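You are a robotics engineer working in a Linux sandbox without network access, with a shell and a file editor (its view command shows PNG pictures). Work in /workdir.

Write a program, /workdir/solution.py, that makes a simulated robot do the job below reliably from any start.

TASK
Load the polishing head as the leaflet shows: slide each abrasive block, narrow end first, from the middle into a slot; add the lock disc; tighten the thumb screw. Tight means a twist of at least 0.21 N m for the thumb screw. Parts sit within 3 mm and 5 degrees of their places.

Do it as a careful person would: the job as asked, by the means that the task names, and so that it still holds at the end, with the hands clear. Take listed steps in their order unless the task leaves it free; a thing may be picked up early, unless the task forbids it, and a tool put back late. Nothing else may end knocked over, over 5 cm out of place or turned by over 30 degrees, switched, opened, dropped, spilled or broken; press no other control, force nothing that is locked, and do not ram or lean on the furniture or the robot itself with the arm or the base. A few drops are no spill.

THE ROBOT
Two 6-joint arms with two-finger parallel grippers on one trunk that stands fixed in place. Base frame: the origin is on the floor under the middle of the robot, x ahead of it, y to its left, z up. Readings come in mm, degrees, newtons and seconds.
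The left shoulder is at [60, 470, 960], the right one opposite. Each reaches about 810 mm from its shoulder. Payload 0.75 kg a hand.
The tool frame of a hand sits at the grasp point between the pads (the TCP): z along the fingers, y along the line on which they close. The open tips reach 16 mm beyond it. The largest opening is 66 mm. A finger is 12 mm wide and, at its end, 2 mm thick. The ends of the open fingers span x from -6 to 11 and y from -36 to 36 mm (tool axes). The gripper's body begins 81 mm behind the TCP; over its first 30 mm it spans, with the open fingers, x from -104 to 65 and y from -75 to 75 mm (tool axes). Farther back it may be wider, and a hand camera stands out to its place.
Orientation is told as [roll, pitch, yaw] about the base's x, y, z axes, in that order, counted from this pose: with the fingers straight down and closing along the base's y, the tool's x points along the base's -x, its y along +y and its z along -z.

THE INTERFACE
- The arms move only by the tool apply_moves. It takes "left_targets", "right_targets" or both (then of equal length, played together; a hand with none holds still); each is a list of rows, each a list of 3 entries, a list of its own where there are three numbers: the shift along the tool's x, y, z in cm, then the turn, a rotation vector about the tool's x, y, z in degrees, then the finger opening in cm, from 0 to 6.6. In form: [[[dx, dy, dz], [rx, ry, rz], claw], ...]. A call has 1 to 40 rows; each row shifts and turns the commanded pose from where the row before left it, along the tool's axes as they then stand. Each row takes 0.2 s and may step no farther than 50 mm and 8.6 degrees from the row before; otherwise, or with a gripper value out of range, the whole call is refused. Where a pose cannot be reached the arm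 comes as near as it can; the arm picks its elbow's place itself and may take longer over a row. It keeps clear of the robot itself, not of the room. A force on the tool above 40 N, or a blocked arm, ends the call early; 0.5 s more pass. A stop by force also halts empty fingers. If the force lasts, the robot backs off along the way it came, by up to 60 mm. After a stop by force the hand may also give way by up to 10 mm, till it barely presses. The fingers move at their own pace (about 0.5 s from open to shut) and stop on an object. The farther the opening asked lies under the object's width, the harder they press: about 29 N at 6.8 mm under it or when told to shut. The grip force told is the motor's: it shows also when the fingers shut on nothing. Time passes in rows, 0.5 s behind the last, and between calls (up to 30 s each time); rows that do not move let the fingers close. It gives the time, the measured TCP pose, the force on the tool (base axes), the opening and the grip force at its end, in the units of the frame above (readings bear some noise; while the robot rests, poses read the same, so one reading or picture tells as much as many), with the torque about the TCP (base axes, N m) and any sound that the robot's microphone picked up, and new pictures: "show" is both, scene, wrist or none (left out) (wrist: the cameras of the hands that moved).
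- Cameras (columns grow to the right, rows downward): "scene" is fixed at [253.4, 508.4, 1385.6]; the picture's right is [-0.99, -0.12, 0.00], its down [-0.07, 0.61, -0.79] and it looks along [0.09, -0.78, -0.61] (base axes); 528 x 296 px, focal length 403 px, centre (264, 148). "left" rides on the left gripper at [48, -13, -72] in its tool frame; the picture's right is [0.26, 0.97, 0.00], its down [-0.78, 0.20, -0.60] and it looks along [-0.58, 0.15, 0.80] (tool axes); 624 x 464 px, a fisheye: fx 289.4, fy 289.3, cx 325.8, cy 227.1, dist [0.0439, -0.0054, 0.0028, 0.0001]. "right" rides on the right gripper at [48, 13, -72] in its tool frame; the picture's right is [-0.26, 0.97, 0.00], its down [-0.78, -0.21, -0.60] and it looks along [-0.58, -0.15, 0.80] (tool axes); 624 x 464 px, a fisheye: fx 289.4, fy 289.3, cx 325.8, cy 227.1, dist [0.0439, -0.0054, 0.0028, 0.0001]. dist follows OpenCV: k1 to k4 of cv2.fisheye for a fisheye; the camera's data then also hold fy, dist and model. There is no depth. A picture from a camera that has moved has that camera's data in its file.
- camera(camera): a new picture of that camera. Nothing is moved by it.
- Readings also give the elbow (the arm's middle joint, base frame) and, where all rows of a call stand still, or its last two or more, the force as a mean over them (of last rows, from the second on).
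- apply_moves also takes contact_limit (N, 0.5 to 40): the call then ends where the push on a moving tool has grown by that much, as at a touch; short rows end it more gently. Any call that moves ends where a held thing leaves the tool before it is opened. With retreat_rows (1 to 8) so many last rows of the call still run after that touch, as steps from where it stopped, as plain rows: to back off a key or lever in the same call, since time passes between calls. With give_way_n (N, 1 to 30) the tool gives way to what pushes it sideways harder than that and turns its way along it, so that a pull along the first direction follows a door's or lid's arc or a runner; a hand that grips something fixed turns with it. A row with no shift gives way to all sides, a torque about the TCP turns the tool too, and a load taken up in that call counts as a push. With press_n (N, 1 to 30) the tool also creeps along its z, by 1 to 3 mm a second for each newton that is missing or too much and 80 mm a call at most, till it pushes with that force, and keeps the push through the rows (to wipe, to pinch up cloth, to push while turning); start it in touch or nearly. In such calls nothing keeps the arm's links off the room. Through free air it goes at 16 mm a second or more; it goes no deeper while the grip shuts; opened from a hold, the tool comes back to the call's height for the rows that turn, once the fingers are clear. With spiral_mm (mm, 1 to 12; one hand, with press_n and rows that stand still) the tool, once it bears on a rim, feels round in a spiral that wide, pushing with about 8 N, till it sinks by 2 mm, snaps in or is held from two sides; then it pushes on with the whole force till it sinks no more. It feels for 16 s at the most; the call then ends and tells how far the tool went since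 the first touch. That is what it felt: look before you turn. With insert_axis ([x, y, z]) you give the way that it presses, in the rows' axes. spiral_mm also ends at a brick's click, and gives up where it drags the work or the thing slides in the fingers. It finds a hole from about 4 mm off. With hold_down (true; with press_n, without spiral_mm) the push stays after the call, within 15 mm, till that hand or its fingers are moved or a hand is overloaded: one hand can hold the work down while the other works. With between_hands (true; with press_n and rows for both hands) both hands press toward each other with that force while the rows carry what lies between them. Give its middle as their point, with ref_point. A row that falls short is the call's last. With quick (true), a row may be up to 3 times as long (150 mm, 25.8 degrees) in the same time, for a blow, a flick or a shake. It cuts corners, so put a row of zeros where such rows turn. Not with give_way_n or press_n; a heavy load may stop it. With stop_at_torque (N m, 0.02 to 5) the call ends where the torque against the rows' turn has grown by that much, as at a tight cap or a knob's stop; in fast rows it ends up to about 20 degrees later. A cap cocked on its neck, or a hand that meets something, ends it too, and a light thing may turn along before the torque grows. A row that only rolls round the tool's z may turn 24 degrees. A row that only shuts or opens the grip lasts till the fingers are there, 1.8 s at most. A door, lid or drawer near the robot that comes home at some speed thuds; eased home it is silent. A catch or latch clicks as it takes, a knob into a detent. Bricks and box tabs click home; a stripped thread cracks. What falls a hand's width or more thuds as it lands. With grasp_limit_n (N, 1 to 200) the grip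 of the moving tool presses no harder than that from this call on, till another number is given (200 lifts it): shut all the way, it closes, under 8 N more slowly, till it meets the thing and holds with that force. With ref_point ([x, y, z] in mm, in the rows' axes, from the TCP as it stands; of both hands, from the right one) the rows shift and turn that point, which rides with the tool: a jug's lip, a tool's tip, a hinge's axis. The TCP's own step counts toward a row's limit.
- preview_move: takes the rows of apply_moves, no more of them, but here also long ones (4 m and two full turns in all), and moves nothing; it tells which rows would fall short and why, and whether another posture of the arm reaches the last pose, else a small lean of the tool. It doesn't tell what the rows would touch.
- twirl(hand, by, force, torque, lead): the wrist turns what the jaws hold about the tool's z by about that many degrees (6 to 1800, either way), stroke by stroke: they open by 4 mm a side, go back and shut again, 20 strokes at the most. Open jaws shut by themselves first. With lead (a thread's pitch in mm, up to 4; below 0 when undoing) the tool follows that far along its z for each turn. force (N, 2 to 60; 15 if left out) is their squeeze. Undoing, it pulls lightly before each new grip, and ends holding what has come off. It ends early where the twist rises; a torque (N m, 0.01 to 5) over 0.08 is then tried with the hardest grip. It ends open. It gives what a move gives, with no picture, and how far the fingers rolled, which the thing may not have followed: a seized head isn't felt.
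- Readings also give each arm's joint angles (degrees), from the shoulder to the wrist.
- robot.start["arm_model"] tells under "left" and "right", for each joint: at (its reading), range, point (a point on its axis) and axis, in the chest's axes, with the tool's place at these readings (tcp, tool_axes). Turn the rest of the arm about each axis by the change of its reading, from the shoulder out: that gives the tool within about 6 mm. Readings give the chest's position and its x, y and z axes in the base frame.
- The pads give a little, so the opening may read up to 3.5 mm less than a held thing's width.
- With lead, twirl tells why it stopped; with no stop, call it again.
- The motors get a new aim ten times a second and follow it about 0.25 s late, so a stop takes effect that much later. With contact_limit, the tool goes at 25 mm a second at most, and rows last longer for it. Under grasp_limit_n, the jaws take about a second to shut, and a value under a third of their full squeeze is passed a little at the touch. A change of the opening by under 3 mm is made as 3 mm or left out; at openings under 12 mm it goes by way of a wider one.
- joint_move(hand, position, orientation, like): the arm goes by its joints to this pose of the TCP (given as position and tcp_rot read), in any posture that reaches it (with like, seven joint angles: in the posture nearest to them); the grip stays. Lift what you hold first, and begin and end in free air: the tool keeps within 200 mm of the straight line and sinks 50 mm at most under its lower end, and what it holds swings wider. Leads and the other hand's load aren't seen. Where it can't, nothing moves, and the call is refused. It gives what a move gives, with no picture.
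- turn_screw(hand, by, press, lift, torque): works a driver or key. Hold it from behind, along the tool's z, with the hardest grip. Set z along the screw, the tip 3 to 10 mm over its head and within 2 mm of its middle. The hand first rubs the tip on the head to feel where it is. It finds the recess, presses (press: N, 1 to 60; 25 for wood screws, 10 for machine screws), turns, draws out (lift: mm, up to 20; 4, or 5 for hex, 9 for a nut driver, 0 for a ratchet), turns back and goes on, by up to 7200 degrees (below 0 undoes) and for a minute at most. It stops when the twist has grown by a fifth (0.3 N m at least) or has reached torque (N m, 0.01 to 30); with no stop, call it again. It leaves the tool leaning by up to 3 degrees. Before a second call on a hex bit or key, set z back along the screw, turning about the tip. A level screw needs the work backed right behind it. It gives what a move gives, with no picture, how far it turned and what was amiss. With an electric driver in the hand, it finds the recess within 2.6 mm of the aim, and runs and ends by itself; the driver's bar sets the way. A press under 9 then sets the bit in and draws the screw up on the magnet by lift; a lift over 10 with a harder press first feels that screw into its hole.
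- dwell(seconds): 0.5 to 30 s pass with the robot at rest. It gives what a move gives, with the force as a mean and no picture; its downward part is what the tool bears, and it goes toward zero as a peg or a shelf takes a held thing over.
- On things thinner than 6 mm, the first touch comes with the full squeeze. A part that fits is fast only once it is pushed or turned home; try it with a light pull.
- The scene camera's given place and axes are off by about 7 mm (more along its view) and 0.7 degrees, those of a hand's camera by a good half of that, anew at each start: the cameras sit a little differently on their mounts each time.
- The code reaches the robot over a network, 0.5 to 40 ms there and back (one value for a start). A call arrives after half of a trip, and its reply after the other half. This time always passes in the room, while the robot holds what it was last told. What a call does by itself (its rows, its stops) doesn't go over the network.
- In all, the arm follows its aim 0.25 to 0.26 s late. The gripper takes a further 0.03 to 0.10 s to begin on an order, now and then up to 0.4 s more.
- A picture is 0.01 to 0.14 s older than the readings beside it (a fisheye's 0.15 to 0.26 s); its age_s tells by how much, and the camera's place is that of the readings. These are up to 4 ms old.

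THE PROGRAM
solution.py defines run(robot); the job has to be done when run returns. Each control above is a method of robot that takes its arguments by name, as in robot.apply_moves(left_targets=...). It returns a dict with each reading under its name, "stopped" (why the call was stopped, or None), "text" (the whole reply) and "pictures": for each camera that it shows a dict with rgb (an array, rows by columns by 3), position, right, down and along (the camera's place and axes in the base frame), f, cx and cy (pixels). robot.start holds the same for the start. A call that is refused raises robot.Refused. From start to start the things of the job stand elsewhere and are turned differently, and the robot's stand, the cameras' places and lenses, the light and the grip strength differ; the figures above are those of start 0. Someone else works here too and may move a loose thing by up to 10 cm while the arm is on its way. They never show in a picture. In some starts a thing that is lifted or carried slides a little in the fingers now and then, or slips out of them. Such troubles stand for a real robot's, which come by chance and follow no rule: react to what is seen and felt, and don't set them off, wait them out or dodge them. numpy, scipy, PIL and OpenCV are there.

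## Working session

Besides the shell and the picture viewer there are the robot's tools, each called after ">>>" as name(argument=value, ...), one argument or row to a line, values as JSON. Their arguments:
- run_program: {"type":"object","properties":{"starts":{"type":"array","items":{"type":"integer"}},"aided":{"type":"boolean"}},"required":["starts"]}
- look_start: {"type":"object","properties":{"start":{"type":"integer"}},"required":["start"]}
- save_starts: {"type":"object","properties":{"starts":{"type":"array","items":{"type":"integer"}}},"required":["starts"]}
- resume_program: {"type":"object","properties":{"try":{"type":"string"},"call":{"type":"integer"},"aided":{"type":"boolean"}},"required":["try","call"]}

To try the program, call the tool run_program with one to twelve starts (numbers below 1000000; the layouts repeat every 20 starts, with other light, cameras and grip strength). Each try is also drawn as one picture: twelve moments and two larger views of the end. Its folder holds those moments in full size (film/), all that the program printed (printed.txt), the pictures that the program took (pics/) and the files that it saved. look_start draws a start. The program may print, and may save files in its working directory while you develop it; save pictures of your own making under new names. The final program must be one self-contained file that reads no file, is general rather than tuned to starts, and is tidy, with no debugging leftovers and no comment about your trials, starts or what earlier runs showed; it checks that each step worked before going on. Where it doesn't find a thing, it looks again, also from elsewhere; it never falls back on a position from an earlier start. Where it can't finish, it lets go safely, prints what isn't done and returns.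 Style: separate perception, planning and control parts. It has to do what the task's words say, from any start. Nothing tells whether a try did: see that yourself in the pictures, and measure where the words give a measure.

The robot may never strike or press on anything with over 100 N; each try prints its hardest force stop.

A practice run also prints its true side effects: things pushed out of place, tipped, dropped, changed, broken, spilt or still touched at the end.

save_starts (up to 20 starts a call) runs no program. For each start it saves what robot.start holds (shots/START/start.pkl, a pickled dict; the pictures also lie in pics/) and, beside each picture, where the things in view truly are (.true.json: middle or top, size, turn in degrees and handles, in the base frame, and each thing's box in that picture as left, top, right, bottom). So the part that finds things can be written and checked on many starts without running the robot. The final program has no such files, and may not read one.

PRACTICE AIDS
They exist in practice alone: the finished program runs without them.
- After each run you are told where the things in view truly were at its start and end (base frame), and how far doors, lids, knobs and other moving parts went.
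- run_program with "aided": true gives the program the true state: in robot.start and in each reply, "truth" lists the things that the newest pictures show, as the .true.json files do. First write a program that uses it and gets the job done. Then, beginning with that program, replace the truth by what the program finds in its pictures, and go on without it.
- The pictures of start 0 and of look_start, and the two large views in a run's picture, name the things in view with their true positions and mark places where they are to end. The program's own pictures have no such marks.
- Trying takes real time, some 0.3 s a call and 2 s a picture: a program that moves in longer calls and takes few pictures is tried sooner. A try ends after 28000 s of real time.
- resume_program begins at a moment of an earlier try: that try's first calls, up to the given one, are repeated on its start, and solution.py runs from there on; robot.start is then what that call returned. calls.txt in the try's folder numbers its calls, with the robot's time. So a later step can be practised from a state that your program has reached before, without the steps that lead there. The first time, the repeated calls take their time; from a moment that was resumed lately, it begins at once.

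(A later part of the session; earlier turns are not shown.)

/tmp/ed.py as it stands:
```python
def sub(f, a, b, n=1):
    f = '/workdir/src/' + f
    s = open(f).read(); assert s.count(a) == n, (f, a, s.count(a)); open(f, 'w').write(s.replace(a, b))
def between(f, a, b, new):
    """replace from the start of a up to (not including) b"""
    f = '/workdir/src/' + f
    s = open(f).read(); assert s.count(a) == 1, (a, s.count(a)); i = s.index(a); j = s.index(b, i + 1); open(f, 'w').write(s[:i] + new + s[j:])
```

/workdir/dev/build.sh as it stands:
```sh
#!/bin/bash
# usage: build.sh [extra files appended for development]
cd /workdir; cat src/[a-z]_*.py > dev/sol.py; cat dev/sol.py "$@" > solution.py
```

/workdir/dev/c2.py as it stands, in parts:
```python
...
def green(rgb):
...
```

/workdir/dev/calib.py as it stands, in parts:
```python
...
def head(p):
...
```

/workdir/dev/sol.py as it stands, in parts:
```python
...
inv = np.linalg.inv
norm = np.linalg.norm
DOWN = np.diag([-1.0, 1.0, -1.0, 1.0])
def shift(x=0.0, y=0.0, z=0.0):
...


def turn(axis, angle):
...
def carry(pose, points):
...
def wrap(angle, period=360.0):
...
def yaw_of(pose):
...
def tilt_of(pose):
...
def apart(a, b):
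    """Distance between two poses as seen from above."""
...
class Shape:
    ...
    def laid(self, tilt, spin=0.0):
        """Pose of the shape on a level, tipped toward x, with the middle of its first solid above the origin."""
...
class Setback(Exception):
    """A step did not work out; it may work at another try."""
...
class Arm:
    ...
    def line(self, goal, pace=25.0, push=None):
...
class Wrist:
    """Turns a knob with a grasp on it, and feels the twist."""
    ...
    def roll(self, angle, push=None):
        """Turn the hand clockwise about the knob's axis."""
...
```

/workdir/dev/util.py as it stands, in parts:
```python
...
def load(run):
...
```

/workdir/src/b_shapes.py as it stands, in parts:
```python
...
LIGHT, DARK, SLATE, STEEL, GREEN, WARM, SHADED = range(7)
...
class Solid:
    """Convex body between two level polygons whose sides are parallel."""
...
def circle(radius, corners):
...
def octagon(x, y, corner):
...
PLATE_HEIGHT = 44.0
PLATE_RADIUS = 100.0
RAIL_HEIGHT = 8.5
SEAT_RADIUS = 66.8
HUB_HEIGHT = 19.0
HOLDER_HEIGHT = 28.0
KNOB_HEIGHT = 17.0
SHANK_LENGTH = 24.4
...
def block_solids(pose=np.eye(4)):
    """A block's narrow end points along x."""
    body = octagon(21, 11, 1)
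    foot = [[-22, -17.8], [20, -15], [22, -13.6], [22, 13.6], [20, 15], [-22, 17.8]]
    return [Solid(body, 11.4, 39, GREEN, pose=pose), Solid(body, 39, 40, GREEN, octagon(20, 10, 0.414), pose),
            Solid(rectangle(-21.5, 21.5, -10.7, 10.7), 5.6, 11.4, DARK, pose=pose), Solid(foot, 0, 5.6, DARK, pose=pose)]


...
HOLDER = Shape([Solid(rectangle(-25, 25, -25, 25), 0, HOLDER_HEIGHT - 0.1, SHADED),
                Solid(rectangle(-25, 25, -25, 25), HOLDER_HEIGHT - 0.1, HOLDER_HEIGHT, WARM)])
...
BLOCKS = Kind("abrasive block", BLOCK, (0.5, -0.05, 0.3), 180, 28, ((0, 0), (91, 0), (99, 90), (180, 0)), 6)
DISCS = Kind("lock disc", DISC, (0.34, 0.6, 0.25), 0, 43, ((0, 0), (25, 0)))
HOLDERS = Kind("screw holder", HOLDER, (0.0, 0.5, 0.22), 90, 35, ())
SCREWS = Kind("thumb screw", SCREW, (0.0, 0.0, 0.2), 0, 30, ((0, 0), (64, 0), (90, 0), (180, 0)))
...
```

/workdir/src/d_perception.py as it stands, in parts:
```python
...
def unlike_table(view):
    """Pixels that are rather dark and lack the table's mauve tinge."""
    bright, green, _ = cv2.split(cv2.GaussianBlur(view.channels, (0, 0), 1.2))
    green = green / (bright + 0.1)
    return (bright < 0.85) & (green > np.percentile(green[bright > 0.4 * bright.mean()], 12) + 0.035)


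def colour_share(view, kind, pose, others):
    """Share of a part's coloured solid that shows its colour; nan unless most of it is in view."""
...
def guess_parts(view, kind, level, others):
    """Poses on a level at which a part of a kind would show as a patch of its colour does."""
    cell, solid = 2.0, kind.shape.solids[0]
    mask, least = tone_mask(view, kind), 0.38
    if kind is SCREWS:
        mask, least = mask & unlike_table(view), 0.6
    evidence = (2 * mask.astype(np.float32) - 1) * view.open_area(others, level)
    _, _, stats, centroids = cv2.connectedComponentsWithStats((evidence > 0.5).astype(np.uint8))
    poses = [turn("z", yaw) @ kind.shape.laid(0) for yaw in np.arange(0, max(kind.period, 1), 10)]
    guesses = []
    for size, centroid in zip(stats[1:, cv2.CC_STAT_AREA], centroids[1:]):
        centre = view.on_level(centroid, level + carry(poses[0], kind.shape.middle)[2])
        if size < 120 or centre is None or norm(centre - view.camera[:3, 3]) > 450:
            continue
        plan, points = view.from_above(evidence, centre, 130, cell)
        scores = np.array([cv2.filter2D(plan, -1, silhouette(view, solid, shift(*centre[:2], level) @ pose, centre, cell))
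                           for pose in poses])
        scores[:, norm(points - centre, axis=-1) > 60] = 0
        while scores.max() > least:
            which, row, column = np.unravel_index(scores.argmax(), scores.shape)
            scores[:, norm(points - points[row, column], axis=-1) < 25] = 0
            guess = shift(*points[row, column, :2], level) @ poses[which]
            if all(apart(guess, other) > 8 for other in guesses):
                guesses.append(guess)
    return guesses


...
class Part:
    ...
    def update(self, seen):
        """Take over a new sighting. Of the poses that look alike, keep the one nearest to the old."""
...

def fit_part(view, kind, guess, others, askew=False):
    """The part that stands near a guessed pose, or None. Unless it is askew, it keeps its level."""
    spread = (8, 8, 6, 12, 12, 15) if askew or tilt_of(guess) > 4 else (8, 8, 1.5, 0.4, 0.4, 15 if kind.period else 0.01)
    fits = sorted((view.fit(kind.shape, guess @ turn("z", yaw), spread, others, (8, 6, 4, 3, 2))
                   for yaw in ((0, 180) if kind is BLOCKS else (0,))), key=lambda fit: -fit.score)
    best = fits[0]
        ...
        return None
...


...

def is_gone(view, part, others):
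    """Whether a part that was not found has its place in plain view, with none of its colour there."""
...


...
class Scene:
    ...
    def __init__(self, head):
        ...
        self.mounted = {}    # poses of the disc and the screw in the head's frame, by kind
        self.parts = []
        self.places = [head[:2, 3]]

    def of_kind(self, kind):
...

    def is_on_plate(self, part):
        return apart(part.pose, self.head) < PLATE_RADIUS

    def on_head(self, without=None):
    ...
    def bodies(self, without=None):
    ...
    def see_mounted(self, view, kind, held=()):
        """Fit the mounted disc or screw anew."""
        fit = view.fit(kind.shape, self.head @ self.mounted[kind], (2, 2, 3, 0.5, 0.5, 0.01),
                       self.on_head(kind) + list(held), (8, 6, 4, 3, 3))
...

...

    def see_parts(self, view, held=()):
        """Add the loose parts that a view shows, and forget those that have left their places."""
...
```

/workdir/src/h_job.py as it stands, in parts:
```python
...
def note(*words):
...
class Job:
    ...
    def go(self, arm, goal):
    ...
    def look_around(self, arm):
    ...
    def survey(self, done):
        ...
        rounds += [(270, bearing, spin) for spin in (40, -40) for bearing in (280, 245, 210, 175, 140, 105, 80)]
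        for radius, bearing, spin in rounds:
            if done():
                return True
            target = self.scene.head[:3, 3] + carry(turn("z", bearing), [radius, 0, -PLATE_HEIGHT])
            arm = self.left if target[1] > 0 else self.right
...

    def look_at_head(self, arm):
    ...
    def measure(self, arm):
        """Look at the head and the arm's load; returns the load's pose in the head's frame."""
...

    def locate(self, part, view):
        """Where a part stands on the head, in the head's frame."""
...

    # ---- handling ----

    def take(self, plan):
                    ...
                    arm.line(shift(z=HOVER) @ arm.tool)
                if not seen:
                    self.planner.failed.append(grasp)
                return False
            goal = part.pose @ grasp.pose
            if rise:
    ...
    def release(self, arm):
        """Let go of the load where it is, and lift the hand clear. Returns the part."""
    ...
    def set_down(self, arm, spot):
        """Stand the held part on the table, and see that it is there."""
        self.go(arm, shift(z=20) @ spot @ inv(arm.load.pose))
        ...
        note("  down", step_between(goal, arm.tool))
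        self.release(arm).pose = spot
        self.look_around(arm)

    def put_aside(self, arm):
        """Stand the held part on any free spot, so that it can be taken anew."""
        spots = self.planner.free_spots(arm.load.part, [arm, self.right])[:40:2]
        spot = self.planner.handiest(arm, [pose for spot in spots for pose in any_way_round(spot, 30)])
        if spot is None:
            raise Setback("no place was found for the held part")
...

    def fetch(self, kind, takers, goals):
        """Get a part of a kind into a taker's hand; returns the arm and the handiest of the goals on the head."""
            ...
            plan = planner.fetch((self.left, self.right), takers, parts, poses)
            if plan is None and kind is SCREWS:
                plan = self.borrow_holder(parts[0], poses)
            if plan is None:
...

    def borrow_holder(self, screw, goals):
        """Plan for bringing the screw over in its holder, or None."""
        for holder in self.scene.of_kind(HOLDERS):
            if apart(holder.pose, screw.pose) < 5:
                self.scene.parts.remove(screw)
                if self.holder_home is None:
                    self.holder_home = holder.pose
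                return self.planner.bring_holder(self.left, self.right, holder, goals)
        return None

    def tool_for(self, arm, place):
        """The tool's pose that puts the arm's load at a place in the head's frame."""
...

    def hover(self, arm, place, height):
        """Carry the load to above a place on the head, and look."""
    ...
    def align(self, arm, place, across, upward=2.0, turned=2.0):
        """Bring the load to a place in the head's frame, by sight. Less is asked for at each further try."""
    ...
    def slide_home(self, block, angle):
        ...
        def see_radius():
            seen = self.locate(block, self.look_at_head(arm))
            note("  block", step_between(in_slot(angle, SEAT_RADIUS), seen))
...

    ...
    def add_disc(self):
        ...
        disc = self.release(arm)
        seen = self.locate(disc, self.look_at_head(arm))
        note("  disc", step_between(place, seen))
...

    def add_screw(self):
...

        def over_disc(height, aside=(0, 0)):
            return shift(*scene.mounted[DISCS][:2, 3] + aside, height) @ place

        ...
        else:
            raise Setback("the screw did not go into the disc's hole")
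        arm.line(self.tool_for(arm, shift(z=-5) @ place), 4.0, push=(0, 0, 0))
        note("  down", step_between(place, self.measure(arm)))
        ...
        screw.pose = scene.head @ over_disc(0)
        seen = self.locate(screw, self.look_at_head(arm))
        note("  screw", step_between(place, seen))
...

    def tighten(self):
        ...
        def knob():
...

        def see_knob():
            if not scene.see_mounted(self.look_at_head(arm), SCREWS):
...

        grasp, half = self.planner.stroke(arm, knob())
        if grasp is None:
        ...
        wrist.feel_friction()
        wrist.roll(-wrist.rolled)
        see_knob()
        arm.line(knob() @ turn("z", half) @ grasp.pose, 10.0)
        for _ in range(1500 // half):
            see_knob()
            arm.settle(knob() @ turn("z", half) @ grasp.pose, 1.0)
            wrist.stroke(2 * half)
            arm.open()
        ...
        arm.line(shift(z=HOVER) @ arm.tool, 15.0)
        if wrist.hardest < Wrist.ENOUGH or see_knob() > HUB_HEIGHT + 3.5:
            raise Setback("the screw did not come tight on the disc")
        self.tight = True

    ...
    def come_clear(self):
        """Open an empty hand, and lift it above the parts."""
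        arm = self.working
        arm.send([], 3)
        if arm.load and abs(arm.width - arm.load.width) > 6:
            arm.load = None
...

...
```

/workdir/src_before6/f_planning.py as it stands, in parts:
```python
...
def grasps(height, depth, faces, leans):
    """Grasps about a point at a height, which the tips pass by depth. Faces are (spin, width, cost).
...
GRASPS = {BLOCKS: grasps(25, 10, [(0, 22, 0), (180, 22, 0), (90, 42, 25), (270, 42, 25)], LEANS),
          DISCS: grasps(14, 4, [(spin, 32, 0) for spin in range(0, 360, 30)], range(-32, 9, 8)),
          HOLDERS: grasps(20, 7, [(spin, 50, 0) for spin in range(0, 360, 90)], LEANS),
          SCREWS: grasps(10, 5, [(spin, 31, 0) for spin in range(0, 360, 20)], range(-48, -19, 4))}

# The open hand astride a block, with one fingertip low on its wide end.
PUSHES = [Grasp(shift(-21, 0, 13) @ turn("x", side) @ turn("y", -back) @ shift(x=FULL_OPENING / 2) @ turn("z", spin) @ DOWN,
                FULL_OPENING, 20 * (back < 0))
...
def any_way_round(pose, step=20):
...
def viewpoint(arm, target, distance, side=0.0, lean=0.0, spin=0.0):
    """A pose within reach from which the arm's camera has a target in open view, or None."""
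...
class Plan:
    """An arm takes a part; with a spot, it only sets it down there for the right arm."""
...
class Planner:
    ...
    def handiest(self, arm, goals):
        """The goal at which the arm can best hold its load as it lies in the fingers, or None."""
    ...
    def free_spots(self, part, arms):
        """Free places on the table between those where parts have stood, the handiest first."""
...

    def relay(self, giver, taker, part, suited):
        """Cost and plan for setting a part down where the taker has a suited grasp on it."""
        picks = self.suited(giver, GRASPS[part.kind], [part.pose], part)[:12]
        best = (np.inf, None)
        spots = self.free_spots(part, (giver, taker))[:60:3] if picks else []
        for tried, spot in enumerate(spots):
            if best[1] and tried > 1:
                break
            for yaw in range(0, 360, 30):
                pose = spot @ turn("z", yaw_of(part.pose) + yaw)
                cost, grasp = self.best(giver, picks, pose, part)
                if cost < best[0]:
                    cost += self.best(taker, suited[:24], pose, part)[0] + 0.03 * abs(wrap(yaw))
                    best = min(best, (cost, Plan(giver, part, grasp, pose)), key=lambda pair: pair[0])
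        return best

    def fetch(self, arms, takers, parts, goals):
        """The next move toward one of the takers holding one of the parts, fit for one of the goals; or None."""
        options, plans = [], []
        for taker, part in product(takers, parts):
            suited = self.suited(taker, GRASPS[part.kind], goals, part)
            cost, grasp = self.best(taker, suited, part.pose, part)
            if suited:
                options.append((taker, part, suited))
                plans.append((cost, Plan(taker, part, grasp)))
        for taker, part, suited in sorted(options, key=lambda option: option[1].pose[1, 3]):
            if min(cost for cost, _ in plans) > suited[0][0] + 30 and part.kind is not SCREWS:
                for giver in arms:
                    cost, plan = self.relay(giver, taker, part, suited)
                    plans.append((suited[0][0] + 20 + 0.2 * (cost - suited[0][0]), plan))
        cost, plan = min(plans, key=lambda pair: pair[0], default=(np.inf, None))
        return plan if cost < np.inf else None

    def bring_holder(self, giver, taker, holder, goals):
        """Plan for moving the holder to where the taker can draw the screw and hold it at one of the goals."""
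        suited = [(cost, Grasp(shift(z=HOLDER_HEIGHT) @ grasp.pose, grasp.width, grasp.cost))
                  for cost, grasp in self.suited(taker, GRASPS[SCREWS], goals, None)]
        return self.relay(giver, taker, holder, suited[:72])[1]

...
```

View /workdir/pics/m.png

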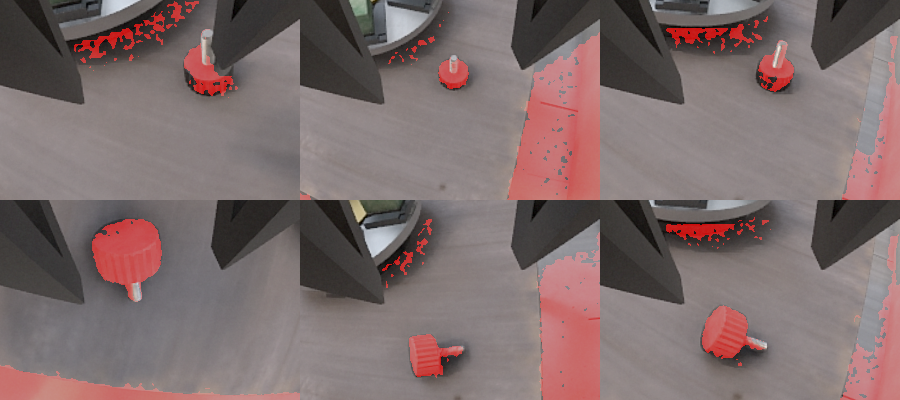

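```bash
cd /workdir && python - <<'E'
import sys; sys.path.insert(0, '/tmp')
from ed import *
f = 'd_perception.py'
sub(f, "    return (bright < 0.85) & (green > np.percentile(green[bright > 0.4 * bright.mean()], 12) + 0.035)",
 "    return (bright < 0.2) | (bright < 0.85) & (green > np.percentile(green[bright > 0.4 * bright.mean()], 12) + 0.035)")
sub(f, 'unlike_table(view), 0.6', 'unlike_table(view), 0.55')
sub(f, '''    poses = [turn("z", yaw) @ kind.shape.laid(0) for yaw in np.arange(0, max(kind.period, 1), 10)]
    guesses = []
''', '''    poses, guesses = [turn("z", yaw) for yaw in np.arange(0, max(kind.period, 1), 10)], []
''')
sub(f, 'level + carry(poses[0], kind.shape.middle)[2])', 'level + kind.shape.middle[2])')
E
dev/build.sh; cd dev;  for r in 031 032 033; do echo == $r; OMP_NUM_THREADS=1 python t36.py ${r}_start5 s 9 30; done
```

```text
== 031
10 T [ 483. -351.] d 217 |    - |    - | 3.7
10 T [ 431. -347.] d 186 |    - |    - | 3.3
10 T [ 515. -351.] d 239 |    - |    - | 3.4
10 T [ 416. -238.] d 171 |    - | 0.85 tilt    1/  0 err [ 8. -1.  1.] low 3 | 3.6
12 T [ 279. -111.] d 334 |    - |    - | 3.9
12 T [ 410. -238.] d 298 | 0.50 tilt    0/  0 err [ 13.   5. -25.] low -24 | 0.88 tilt    1/  0 err [7. 1. 1.] low 3 | 3.1
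14 T [ 417. -231.] d 260 | 0.44 tilt    1/  0 err [ 19.  11. -24.] low -22 | 0.83 tilt    1/  0 err [7. 0. 1.] low 2 | 3.1
16 T [ 448. -362.] d 253 |    - |    - | 3.1
16 T [ 278. -176.] d 206 |    - |    - | 3.1
16 T [ 427. -238.] d 233 |    - | 0.87 tilt    0/  0 err [ 7. -1.  0.] low 2 | 2.9
== 032
10 T [ 410. -343.] d 178 |    - |    - | 3.1
10 T [ 502. -353.] d 227 |    - |    - | 3.2
12 T [ 281. -110.] d 333 |    - |    - | 3.0
12 T [ 466. -243.] d 317 | 0.83 tilt    0/180 err [  7.   2. -25.] low -24 |    - | 0.1
14 T [ 470. -243.] d 284 | 0.64 tilt    0/180 err [  8.   1. -25.] low -23 | 0.87 tilt  179/180 err [6. 1. 1.] low 3 | 2.9
16 T [ 369. -347.] d 205 |    - | 0.35 tilt   57/180 err [-100.  -98.  -11.] low -3 | 2.9
16 T [ 433. -389.] d 253 |    - |    - | 3.4
16 T [ 278. -174.] d 206 |    - |    - | 2.9
16 T [ 468. -245.] d 259 | 0.62 tilt    0/180 err [  7.   0. -25.] low -23 | 0.81 tilt  179/180 err [ 6. -0.  0.] low 1 | 2.8
== 033
10 T [ 330. -348.] d 197 |    - |    - | 3.1
10 T [ 368. -346.] d 194 |    - |    - | 3.1
10 T [ 383. -247.] d 157 |    - | 0.45 tilt   62/ 64 err [ 8. -1.  2.] low 3 | 2.9
12 T [ 365. -346.] d 194 |    - |    - | 3.0
12 T [ 333. -348.] d 197 |    - |    - | 3.2
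12 T [ 383. -247.] d 158 |    - | 0.44 tilt   62/ 64 err [ 8. -1.  2.] low 3 | 2.9
15 T [ 371. -425.] d 325 |    - |    - | 3.0
15 T [ 371. -345.] d 298 |    - | 0.47 tilt  100/ 64 err [ -5. -94.   2.] low -3 | 2.8
15 T [ 382. -243.] d 295 |    - | 0.71 tilt   60/ 64 err [7. 1. 2.] low 2 | 3.5
17 T [ 385. -242.] d 246 | 0.33 tilt    0/ 64 err [  9.  13. -18.] low -25 | 0.58 tilt   61/ 64 err [ 7. -1.  2.] low 2 | 3.4
19 T [ 428. -387.] d 248 |    - |    - | 3.2
19 T [ 279. -177.] d 204 |    - | 0.42 tilt   84/ 64 err [-103.   69.    3.] low 1 | 2.7
19 T [ 386. -244.] d 207 |    - | 0.64 tilt   61/ 64 err [ 7. -1.  0.] low 1 | 3.6
```

```bash
cd /workdir && python - <<'E'
import sys; sys.path.insert(0, '/tmp')
from ed import *
f = 'b_shapes.py'
sub(f, "HUB_HEIGHT = 19.0\n", "BLOCK_HEIGHT = 40.0\nHUB_HEIGHT = 19.0\n")
sub(f, "Solid(body, 39, 40, GREEN, octagon(20, 10, 0.414), pose),\n", "Solid(body, 39, BLOCK_HEIGHT, GREEN, octagon(20, 10, 0.414), pose),\n")
f = 'd_perception.py'
between(f, 'def fit_part(', 'def is_gone', '''def is_convincing(view, kind, fit, others):
    """Whether a fit shows a part. The knurled knob has a ragged outline, so its colour counts too."""
    least = 0.28 if kind is SCREWS and colour_share(view, kind, fit.pose, others) > 0.9 else 0.42
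    return fit.score > least and fit.count >= 70


def fit_part(view, kind, guess, others, askew=False):
    """The part that stands near a guessed pose, or None. Unless it is askew, it keeps its level."""
    spread = (8, 8, 4, 10, 10, 15) if askew or tilt_of(guess) > 4 else (8, 8, 1.5, 0.4, 0.4, 15 if kind.period else 0.01)
    fits = sorted((view.fit(kind.shape, guess @ turn("z", yaw), spread, others, (8, 6, 4, 3, 2))
                   for yaw in ((0, 180) if kind is BLOCKS else (0,))), key=lambda fit: -fit.score)
    if not is_convincing(view, kind, fits[0], others):
        return None
    return Part(kind, fits[0].pose, fits[0].score, fits[0].score - fits[-1].score)


def fit_fallen(view, kind, guess, others):
    """The part that lies in any stance where a standing one was guessed, or None."""
    level, eye = guess[2, 3], view.camera[:3, 3]
    sight = carry(guess, kind.shape.middle) - eye
    fits = []
    for tilt, spin in kind.stances:
        stance = kind.shape.laid(tilt, spin)
        x, y, _ = eye + sight * (level + carry(stance, kind.shape.middle)[2] - eye[2]) / sight[2]
        fits += [view.fit(kind.shape, shift(x, y, level) @ turn("z", yaw) @ stance, (6, 6, 3, 6, 6, 10), others, (8, 6, 4, 3))
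                 for yaw in np.arange(0, 360 if tilt % 180 else max(kind.period, 1), 20)]
    fits.sort(key=lambda fit: -fit.score)
    parts = []
    for part in filter(None, (fit_part(view, kind, fit.pose, others, askew=True) for fit in fits[:4])):
        lowest = carry(part.pose, kind.shape.points)[:, 2].min()
        rise = np.clip(lowest, level, level + RAIL_HEIGHT) - lowest
        if abs(rise) < 10:
            part.pose = shift(*sight * rise / sight[2]) @ part.pose
            parts.append(part)
    return max(parts, key=lambda part: part.score, default=None)


''')
sub(f, '''        self.parts = []
''', '''        self.parts = []
        self.upset = False   # whether parts may have fallen over
''')
sub(f, '''    def is_on_plate(self''', '''    def holder_of(self, screw):
        """The holder in which a screw stands, or None."""
        return next((holder for holder in self.of_kind(HOLDERS)
                     if norm(screw.pose[:3, 3] - carry(holder.pose, [0, 0, HOLDER_HEIGHT])) < 8), None)

    def is_on_plate(self''')
between(f, '        fit = view.fit(kind.shape, self.head @ self.mounted[kind]', '    def see_parts', '''        others = self.on_head(kind) + list(held)
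        fit = view.fit(kind.shape, self.head @ self.mounted[kind], (2, 2, 3, 0.5, 0.5, 0.01), others, (8, 6, 4, 3, 3))
        if not is_convincing(view, kind, fit, others):
            return False
        self.mounted[kind] = inv(self.head) @ fit.pose
        return True

    def floors(self, kind, fallen):
        """Where a part of a kind may stand or lie: the middle and the radius of each level area."""
        floors = [(shift(z=-PLATE_HEIGHT) @ self.head, np.inf)] + [(self.head, PLATE_RADIUS)] * (kind is not HOLDERS)
        if kind is SCREWS:
            floors += [(holder.pose @ shift(z=HOLDER_HEIGHT), HOLDERS.radius) for holder in self.of_kind(HOLDERS)]
            return floors if fallen else []
        return floors + [(self.head @ shift(z=BLOCK_HEIGHT), PLATE_RADIUS)] * (fallen and kind is DISCS)

    def search(self, view, kind, held):
        """The loose parts of a kind that a view shows. Those due next may have fallen, once the scene is upset."""
        fallen = self.upset and kind is next(filter(self.loose, (BLOCKS, DISCS, SCREWS, HOLDERS)))
        others, found = [*self.on_head(), *held], []
        if kind is SCREWS:
            holders = [holder.pose for holder in self.of_kind(HOLDERS)]
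            others += [(HOLDER, pose) for pose in holders]
            seats = [pose @ shift(z=HOLDER_HEIGHT) for pose in holders] + [self.head @ shift(z=SHANK_LENGTH)] * fallen
            found = list(filter(None, (fit_part(view, kind, seat, others) for seat in seats)))
            fallen = fallen and all(part.score < 0.6 for part in found)
        for middle, radius in self.floors(kind, fallen):
            for guess in guess_parts(view, kind, middle[2, 3], others):
                if apart(guess, middle) < radius:
                    part = None if kind is SCREWS else fit_part(view, kind, guess, others)
                    if fallen and not (part and part.score > 0.68):
                        part = fit_fallen(view, kind, guess, others)
                    if part and (part.score > 0.56 or not fallen):
                        found.append(part)
        parts = []
        for part in sorted(found, key=lambda part: -part.score):
            if all(apart(part.pose, other.pose) > 25 for other in parts):
                parts.append(part)
        return parts[:kind.count]

''')

f = 'f_planning.py'
sub(f, '''
# The open hand astride''', '''
# Grasps for turning over what has fallen, and the tilts at which a part is let go and then comes to rest.
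TURNING = {BLOCKS: grasps(25, 4, [(0, 22, 0), (180, 22, 0)], range(-96, 97, 8))
           + grasps(25, 4, [(90, 42, 0), (270, 42, 0)], range(-176, 181, 8)),
           SCREWS: grasps(7, 3, [(spin, 31, 0) for spin in range(0, 360, 90)], range(-176, 181, 8))}
LAYINGS = {BLOCKS: ((0, 0), (12, 0), (22, 0), (95, 95)), SCREWS: ((64, 64), (80, 64), (100, 64))}
UPRIGHT = ((0, 0),)
DETOUR = 300.0      # cost of having to turn a part over once more

# The open hand astride''')
between(f, '    def relay(', '    def fetch(', '''    def relay(self, giver, taker, part, suited):
        """Cost and plan for setting a part down so that the taker has a suited grasp on it, or can right it."""
        kind = part.kind
        if kind is SCREWS or kind is BLOCKS and tilt_of(part.pose) > 45:
            picks, layings = self.suited(giver, TURNING[kind], [part.pose], part), product(LAYINGS[kind], range(0, 360, 90))
            suited = suited + [(DETOUR, grasp) for grasp in TURNING[kind] if 40 < tilt_of(grasp.pose @ DOWN) < 70]
        else:
            picks, layings = self.suited(giver, GRASPS[kind], [part.pose], part)[:12], product(UPRIGHT, [0])
        ways = [(kind.shape.laid(tilt, spin), kind.shape.laid(rest, spin), tilt - rest) for (tilt, rest), spin in layings]
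        best = (np.inf, None)
        spots = self.free_spots(part, (giver, taker))[:60:3] if picks else []
        for tried, spot in enumerate(spots):
            if best[1] and tried > (1 if best[0] < DETOUR else 4):
                break
            for (loose, resting, rock), yaw in product(ways, range(0, 360, 30)):
                footing = spot @ turn("z", yaw_of(part.pose) + yaw)
                cost, grasp = self.best(giver, picks, footing @ loose, part)
                if cost + rock < best[0]:
                    cost += rock + self.best(taker, suited, footing @ resting, part)[0] + 0.03 * abs(wrap(yaw))
                    best = min(best, (cost, Plan(giver, part, grasp, footing @ loose)), key=lambda pair: pair[0])
        return best

    def lay_aside(self, arm, near):
        """A pose on the table, handy for the near arm too, in which an arm can let go of its load; or None."""
        part, closing = arm.load.part, arm.load.pose[1]
        spin = np.degrees(np.arctan2(-closing[0], closing[1]))
        footings = [pose for spot in self.free_spots(part, [arm, near])[:40:2] for pose in any_way_round(spot, 30)]
        for tilt, _ in LAYINGS.get(part.kind, UPRIGHT):
            stances = [part.kind.shape.laid(tilt, spin + side) for side in (0, 180)]
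            pose = self.handiest(arm, [footing @ stance for footing, stance in product(footings, stances)])
            if pose is not None:
                return pose
        return None

''')
sub(f, "suited[0][0] + 30 and part.kind is not SCREWS:", "suited[0][0] + 30 and not self.scene.holder_of(part):")
sub(f, "self.relay(giver, taker, part, suited)", "self.relay(giver, taker, part, suited[:200 if part.kind is SCREWS else 24])")
sub(f, "suited[:72])[1]", "suited[:24])[1]")

f = 'h_job.py'
between(f, '    def locate(', '    # ---- handling', '''    def looks_at_head(self, arm):
        """Views of the head: from where the arm is, then from either side."""
        yield self.look_at_head(arm)
        for side in (25, -25):
            tool = viewpoint(arm, self.scene.head[:3, 3], 150, side, 20)
            if tool is not None:
                self.go(arm, tool)
                yield self.look_at_head(arm)

    def locate(self, part, views):
        """Where a part stands on the head, in the head's frame, by the first of the views that shows it."""
        for view in views:
            seen = fit_part(view, part.kind, part.pose, self.scene.bodies(part))
            if seen:
                part.update(seen)
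                return inv(self.scene.head) @ part.pose
        raise Setback(f"the {part.kind.name} is not where it should be")

''')
sub(f, '''                if not seen:
                    self.planner.failed.append(grasp)
''', '''                if not seen:
                    self.planner.failed.append(grasp)
                    self.scene.upset = True
''')
sub(f, '"""Stand the held part on the table, and see that it is there."""', '"""Set the held part down at a pose on the table, and see how it has come to rest."""')
sub(f, '''        self.release(arm).pose = spot
''', '''        self.release(arm).pose = spot
        self.scene.upset |= bool(tilt_of(spot) > 1)
''')
between(f, '        """Stand the held part on any free spot', '        if spot is None', '''        """Set the held part down on any free spot, so that it can be taken anew."""
        spot = self.planner.lay_aside(arm, self.right)
''')
sub(f, '''            if plan is None and kind is SCREWS:
''', '''            if plan is None and scene.holder_of(parts[0]):
''')
between(f, '        """Plan for bringing the screw over', '    def tool_for', '''        """Plan for bringing the screw over in its holder, or None."""
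        holder = self.scene.holder_of(screw)
        self.scene.parts.remove(screw)
        if self.holder_home is None:
            self.holder_home = holder.pose
        return self.planner.bring_holder(self.left, self.right, holder, goals)

''')
sub(f, "self.locate(block, self.look_at_head(arm))", "self.locate(block, [self.look_at_head(arm)])")
sub(f, "self.locate(disc, self.look_at_head(arm))", "self.locate(disc, self.looks_at_head(arm))")
sub(f, "self.locate(screw, self.look_at_head(arm))", "self.locate(screw, self.looks_at_head(arm))")
between(f, "        def over_disc(height, aside", "        else:\n            raise Setback(\"the screw did not go", '''        def over_disc(height):
            return shift(*scene.mounted[DISCS][:2, 3], height) @ place

        self.hover(arm, place, HUB_HEIGHT + 30)
        for dab, aside in enumerate([(0, 0)] * 6 + list(circle(1.6, 6))):
            if dab % 3 == 0:
                self.align(arm, over_disc(HUB_HEIGHT + 3), 1.2, turned=2.5)
            arm.line(self.tool_for(arm, shift(*aside) @ over_disc(HUB_HEIGHT - 9)), 3.0, push=(0, 0, 0))
            tip = carry(self.measure(arm), [0, 0, -SHANK_LENGTH])
            note("  tip", tip - scene.mounted[DISCS][:3, 3])
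            if tip[2] < HUB_HEIGHT - 3:
                break
''')
between(f, "        def see_knob():", "        grasp, half =", '''        def find_knob():
            if not any(scene.see_mounted(view, SCREWS) for view in self.looks_at_head(arm)):
                del scene.mounted[SCREWS]
                raise Setback("the screw is not in its place")
            note("  knob", scene.mounted[SCREWS][:3, 3])

''')
sub(f, '''        wrist.roll(-wrist.rolled)
        see_knob()
        arm.line(knob() @ turn("z", half) @ grasp.pose, 10.0)
        for _ in range(1500 // half):
            see_knob()
''', '''        wrist.roll(-wrist.rolled)
        find_knob()
        self.go(arm, knob() @ turn("z", half) @ grasp.pose)
        for _ in range(1500 // half):
            scene.see_mounted(self.look_at_head(arm), SCREWS)
            note("  knob", scene.mounted[SCREWS][:3, 3])
''')
sub(f, '''        if wrist.hardest < Wrist.ENOUGH or see_knob() > HUB_HEIGHT + 3.5:
''', '''        find_knob()
        if wrist.hardest < Wrist.ENOUGH or scene.mounted[SCREWS][2, 3] > HUB_HEIGHT + 3.5:
''')
sub(f, '''        arm = self.working
        self.look_around(arm)
        if arm.load and setbacks''', '''        arm, self.scene.upset = self.working, True
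        self.look_around(arm)
        if arm.load and setbacks''')
sub(f, '''        for radius, bearing, spin in rounds:
            if done():
                return True
''', '''        for radius, bearing, spin in rounds:
            if done():
                return True
''')
E
grep -n "block.pose, block.lead" src/h_job.py; cd dev; python notes.py 028_start5 497 700 | cut -c1-250 | tail -22
```

```text
297:        block.pose, block.lead = self.scene.head @ place, 1.0
550   stroke [-0.05 -0.03 -0.13 -0.02  0.01] 30.7
553   knob [ 0.11 -1.13 24.16]
564   stroke [ 0.03  0.02  0.02 -0.    0.01] 30.1
567   knob [ 0.17 -1.2  23.74]
581   stroke [ 0.04  0.03  0.02 -0.05 -0.02] 30.7
584   knob [ 0.14 -1.02 23.23]
598   stroke [ 0.03 -0.01 -0.03 -0.03 -0.02] 30.7
601   knob [ 0.13 -1.02 22.82]
613   stroke [ 0.09 -0.03 -0.01  0.01  0.01] 30.0
616   knob [ 0.09 -0.93 22.35]
626   stroke [ 0.04  0.01  0.02 -0.02  0.04] 30.7
629   knob [ 0.19 -1.2  22.18]
642   stroke [-0.01  0.05  0.01 -0.05  0.04] 30.7
645   knob [ 0.21 -1.17 21.9 ]
655   stroke [-0.01  0.04 -0.01 -0.07 -0.01] 30.1
658   knob [ 0.16 -1.13 21.32]
672   stroke [-0.02  0.    0.02  0.05  0.01] 30.8
675   knob [ 0.28 -1.38 21.13]
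683   stroke [ 0.05 -0.04  0.07 -0.01  0.02] 30.5
686   knob [ 0.35 -1.58 20.88]
695   stroke [ 0.02 -0.03 -0.02  0.01  0.02] 30.2
698   knob [ 0.35 -1.55 20.44]
```

```bash
cd /workdir; wc -l src/*.py; cat dev/build.sh dev/resume.sh; cat dev/dbg.py dev/tr_rec.py dev/tr_go.py; ls
```

```text
   80 src/a_geometry.py
  181 src/b_shapes.py
   54 src/c_kinematics.py
  477 src/d_perception.py
  270 src/f_planning.py
  264 src/g_control.py
  509 src/h_job.py
 1835 total
#!/bin/bash
# usage: build.sh [extra files appended for development]
cd /workdir; cat src/[a-z]_*.py > dev/sol.py; cat dev/sol.py "$@" > solution.py
#!/bin/bash
# usage: resume.sh RUN CALL trialfile
cd /workdir; python - "$1" "$2" > dev/state.py <<'P'
import pickle,sys
print('STATE =',repr(pickle.load(open(f'/workdir/runs/{sys.argv[1]}/states.pkl','rb'))[int(sys.argv[2])]))
P
dev/build.sh dev/dbg.py dev/state.py "$3"

# ---- development only ----
import pickle, time
np.set_printoptions(suppress=True, linewidth=200, precision=2)
VERBOSE = False; LOG = []; JOB = []; STATES = {}; PENDING = [None]
KN = {k.name: k for k in KINDS}
def dump(job):
    if job.scene is None: return None
    S = job.scene
    d = dict(filled=S.filled, working=job.working and job.working.hand, head=S.head, table=S.table, mounted=[(k.name, b) for k, b in S.mounted.items()],
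             parts=[(p.kind.name, p.pose, p.lead) for p in S.parts], places=list(S.places), job={k: v for k, v in vars(job).items() if k in ('calibrated', 'tight', 'holder_home')})
    for a in (job.left, job.right):
        d[a.hand] = dict(offsets=a.offsets, mount=a.mount, opening=a.opening, ajar=a.ajar, friction=dict(vars(a.friction)), lens=dict(vars(a.lens)), command=getattr(a, 'before', None) if getattr(a, 'before', None) is not None else a.command,
                         load=a.load and (a.load.part.kind.name, a.load.pose, a.load.width))
    return pickle.dumps(d)
def restore(robot, blob):
    d = pickle.loads(blob)
    pics = robot.start.setdefault('pictures', {})
    for h in ('left', 'right'):
        if not pics.get(h): pics[h] = dict(f=289.4, fy=289.3, cx=325.8, cy=227.1, dist=[0, 0, 0, 0], rgb=np.ones((464, 624, 3), 'uint8'))
    job = Job(robot); S = job.scene = Scene(d['head']); job.planner = Planner(S); job.calibrated = True; vars(job).update(d.get('job', {}))
    S.table = d['table']; S.places = d['places']
    if 'job' in d:
        S.mounted = {KN[a]: b for a, b in d['mounted']}; S.parts = [Part(KN[a], b, lead=c) for a, b, c in d['parts']]; S.filled = d['filled']
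    else:
        S.filled = d.get('filled') or tuple(round(yaw_of(b)) % 360 for a, b in d['mounted'])
        for a, b, c in d['parts']:
            S.parts += [Part(KN[a], b, lead=c)] if a in KN else [Part(HOLDERS, b), Part(SCREWS, b @ shift(z=28))]
    for a in (job.left, job.right):
        e = d[a.hand]; a.offsets, a.mount, a.opening, a.command = e['offsets'], e['mount'], e['opening'], e['command']; a.ajar = e.get('ajar', 60)
        vars(a.friction).update(e['friction']); vars(a.lens).update(e['lens'])
        a.load = e['load'] and Load(Part(KN[e['load'][0]], np.eye(4)), *e['load'][1:])
        if d['working'] == a.hand: job.working = a
    return job
_init = Job.__init__
def _spy_init(self, robot):
    _init(self, robot); JOB[:] = [self]
Job.__init__ = _spy_init
class Spy:
    def __init__(s, robot):
        s._r = robot; s.n = 0; s.start = robot.start; s.Refused = robot.Refused; s.truth = robot.start.get('truth'); s.last = robot.start
    def __getattr__(s, name):
        f = getattr(s._r, name)
        def call(**kw):
            o = f(**kw); s.n += 1; s.last = o
            if o.get('truth'): s.truth = o['truth']
            if o.get('stopped'): print(f'  #{s.n} STOP', o['stopped'])
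            for line in o['text'].splitlines():
                if line.startswith(('sound', 'heard', 'note')) or 'thud' in line or 'click' in line or 'crack' in line or 'short' in line: print(f'  #{s.n} TEXT', line[:200])
            LOG.append(('call', s.n, name, {k: v for k, v in kw.items() if 'targets' not in k}, {k: v for k, v in o.items() if k not in ('pictures', 'truth')}, list(o.get('pictures') or ())))
            if JOB: STATES[s.n - 1] = PENDING[0]
            return o
        def outer(**kw):
            if JOB: PENDING[0] = dump(JOB[0])
            return call(**kw)
        return outer
_view = Arm.view
def _spy_view(self):
    v = _view(self); v.n = self.robot.n
    LOG.append(('view', self.robot.n, self.hand, v.tool, self.mount, self.width, self.reading, self.robot.truth))
    return v
Arm.view = _spy_view
_follow = Arm.follow
def _spy_follow(self, path, push=None, **kw):
    a = self.tool
    try: return _follow(self, path, push, **kw)
    finally:
        if len(path): LOG.append(('move', self.robot.n, self.hand, a, self.chain.forward(path[-1]), self.tool, push, dict(vars(self.friction))))
Arm.follow = _spy_follow
_see = Scene.see_head
def _spy_see(self, view, held=()):
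    a = self.head; r = _see(self, view, held); LOG.append(('head', view.n, a, self.head, [f for f in FITS if f[2] > 20][-1:])); return r
FITS = []
_fit = View.fit
def _spy_fit(self, shape, *a, **k):
    f = _fit(self, shape, *a, **k); FITS[:] = [(round(f.score, 2), f.count, len(shape.solids))]; return f
View.fit = _spy_fit
Scene.see_head = _spy_see
_learn = Friction.learn
def _spy_learn(self, jacobian, trail, directions, travel):
    c = _learn(self, jacobian, trail, directions, travel)
    LOG.append(('learn', JOB[0].right.robot.n, 'right' if self is JOB[0].right.friction else 'left', jacobian, trail, directions, travel, c)); return c
Friction.learn = _spy_learn
_run = run
def run(robot):
    import traceback
    spy = Spy(robot); t = time.process_time()
    try: globals().get('trial', _run)(spy)
    except Exception: print(traceback.format_exc()[-1200:])
    print('calls', spy.n, 'robot time', spy.last['time_s'], 'cpu', round(time.process_time() - t))
    STATES[spy.n] = dump(JOB[0]); pickle.dump(LOG, open('log.pkl', 'wb')); pickle.dump(STATES, open('states.pkl', 'wb'))
def note(*w):
    if w[0] == '!!' or VERBOSE: print(JOB[0].right.robot.n, ' '.join(str(x) for x in w))
    LOG.append(('note', ' '.join(str(x) for x in w)))
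_Setback_init = Setback.__init__
def _sb(self, *a): Exception.__init__(self, *a); note('!!', *a)
Setback.__init__ = _sb

_send = Arm.send
def _spy_send(self, *a, **k):
    self.before = self.command
    try: return _send(self, *a, **k)
    finally: self.before = None
Arm.send = _spy_send
def trial(robot):
    job = restore(robot, STATE)
    job.recover(1)
    job.work(); job.withdraw()
    for description, _ in job.open_steps(): print("Not done:", description)
def trial(robot):
    job = restore(robot, STATE)
    job.work(); job.withdraw()
    for description, _ in job.open_steps(): print("Not done:", description)
dev
pics
runs
shots
solution.py
src
src_before6
start0
```

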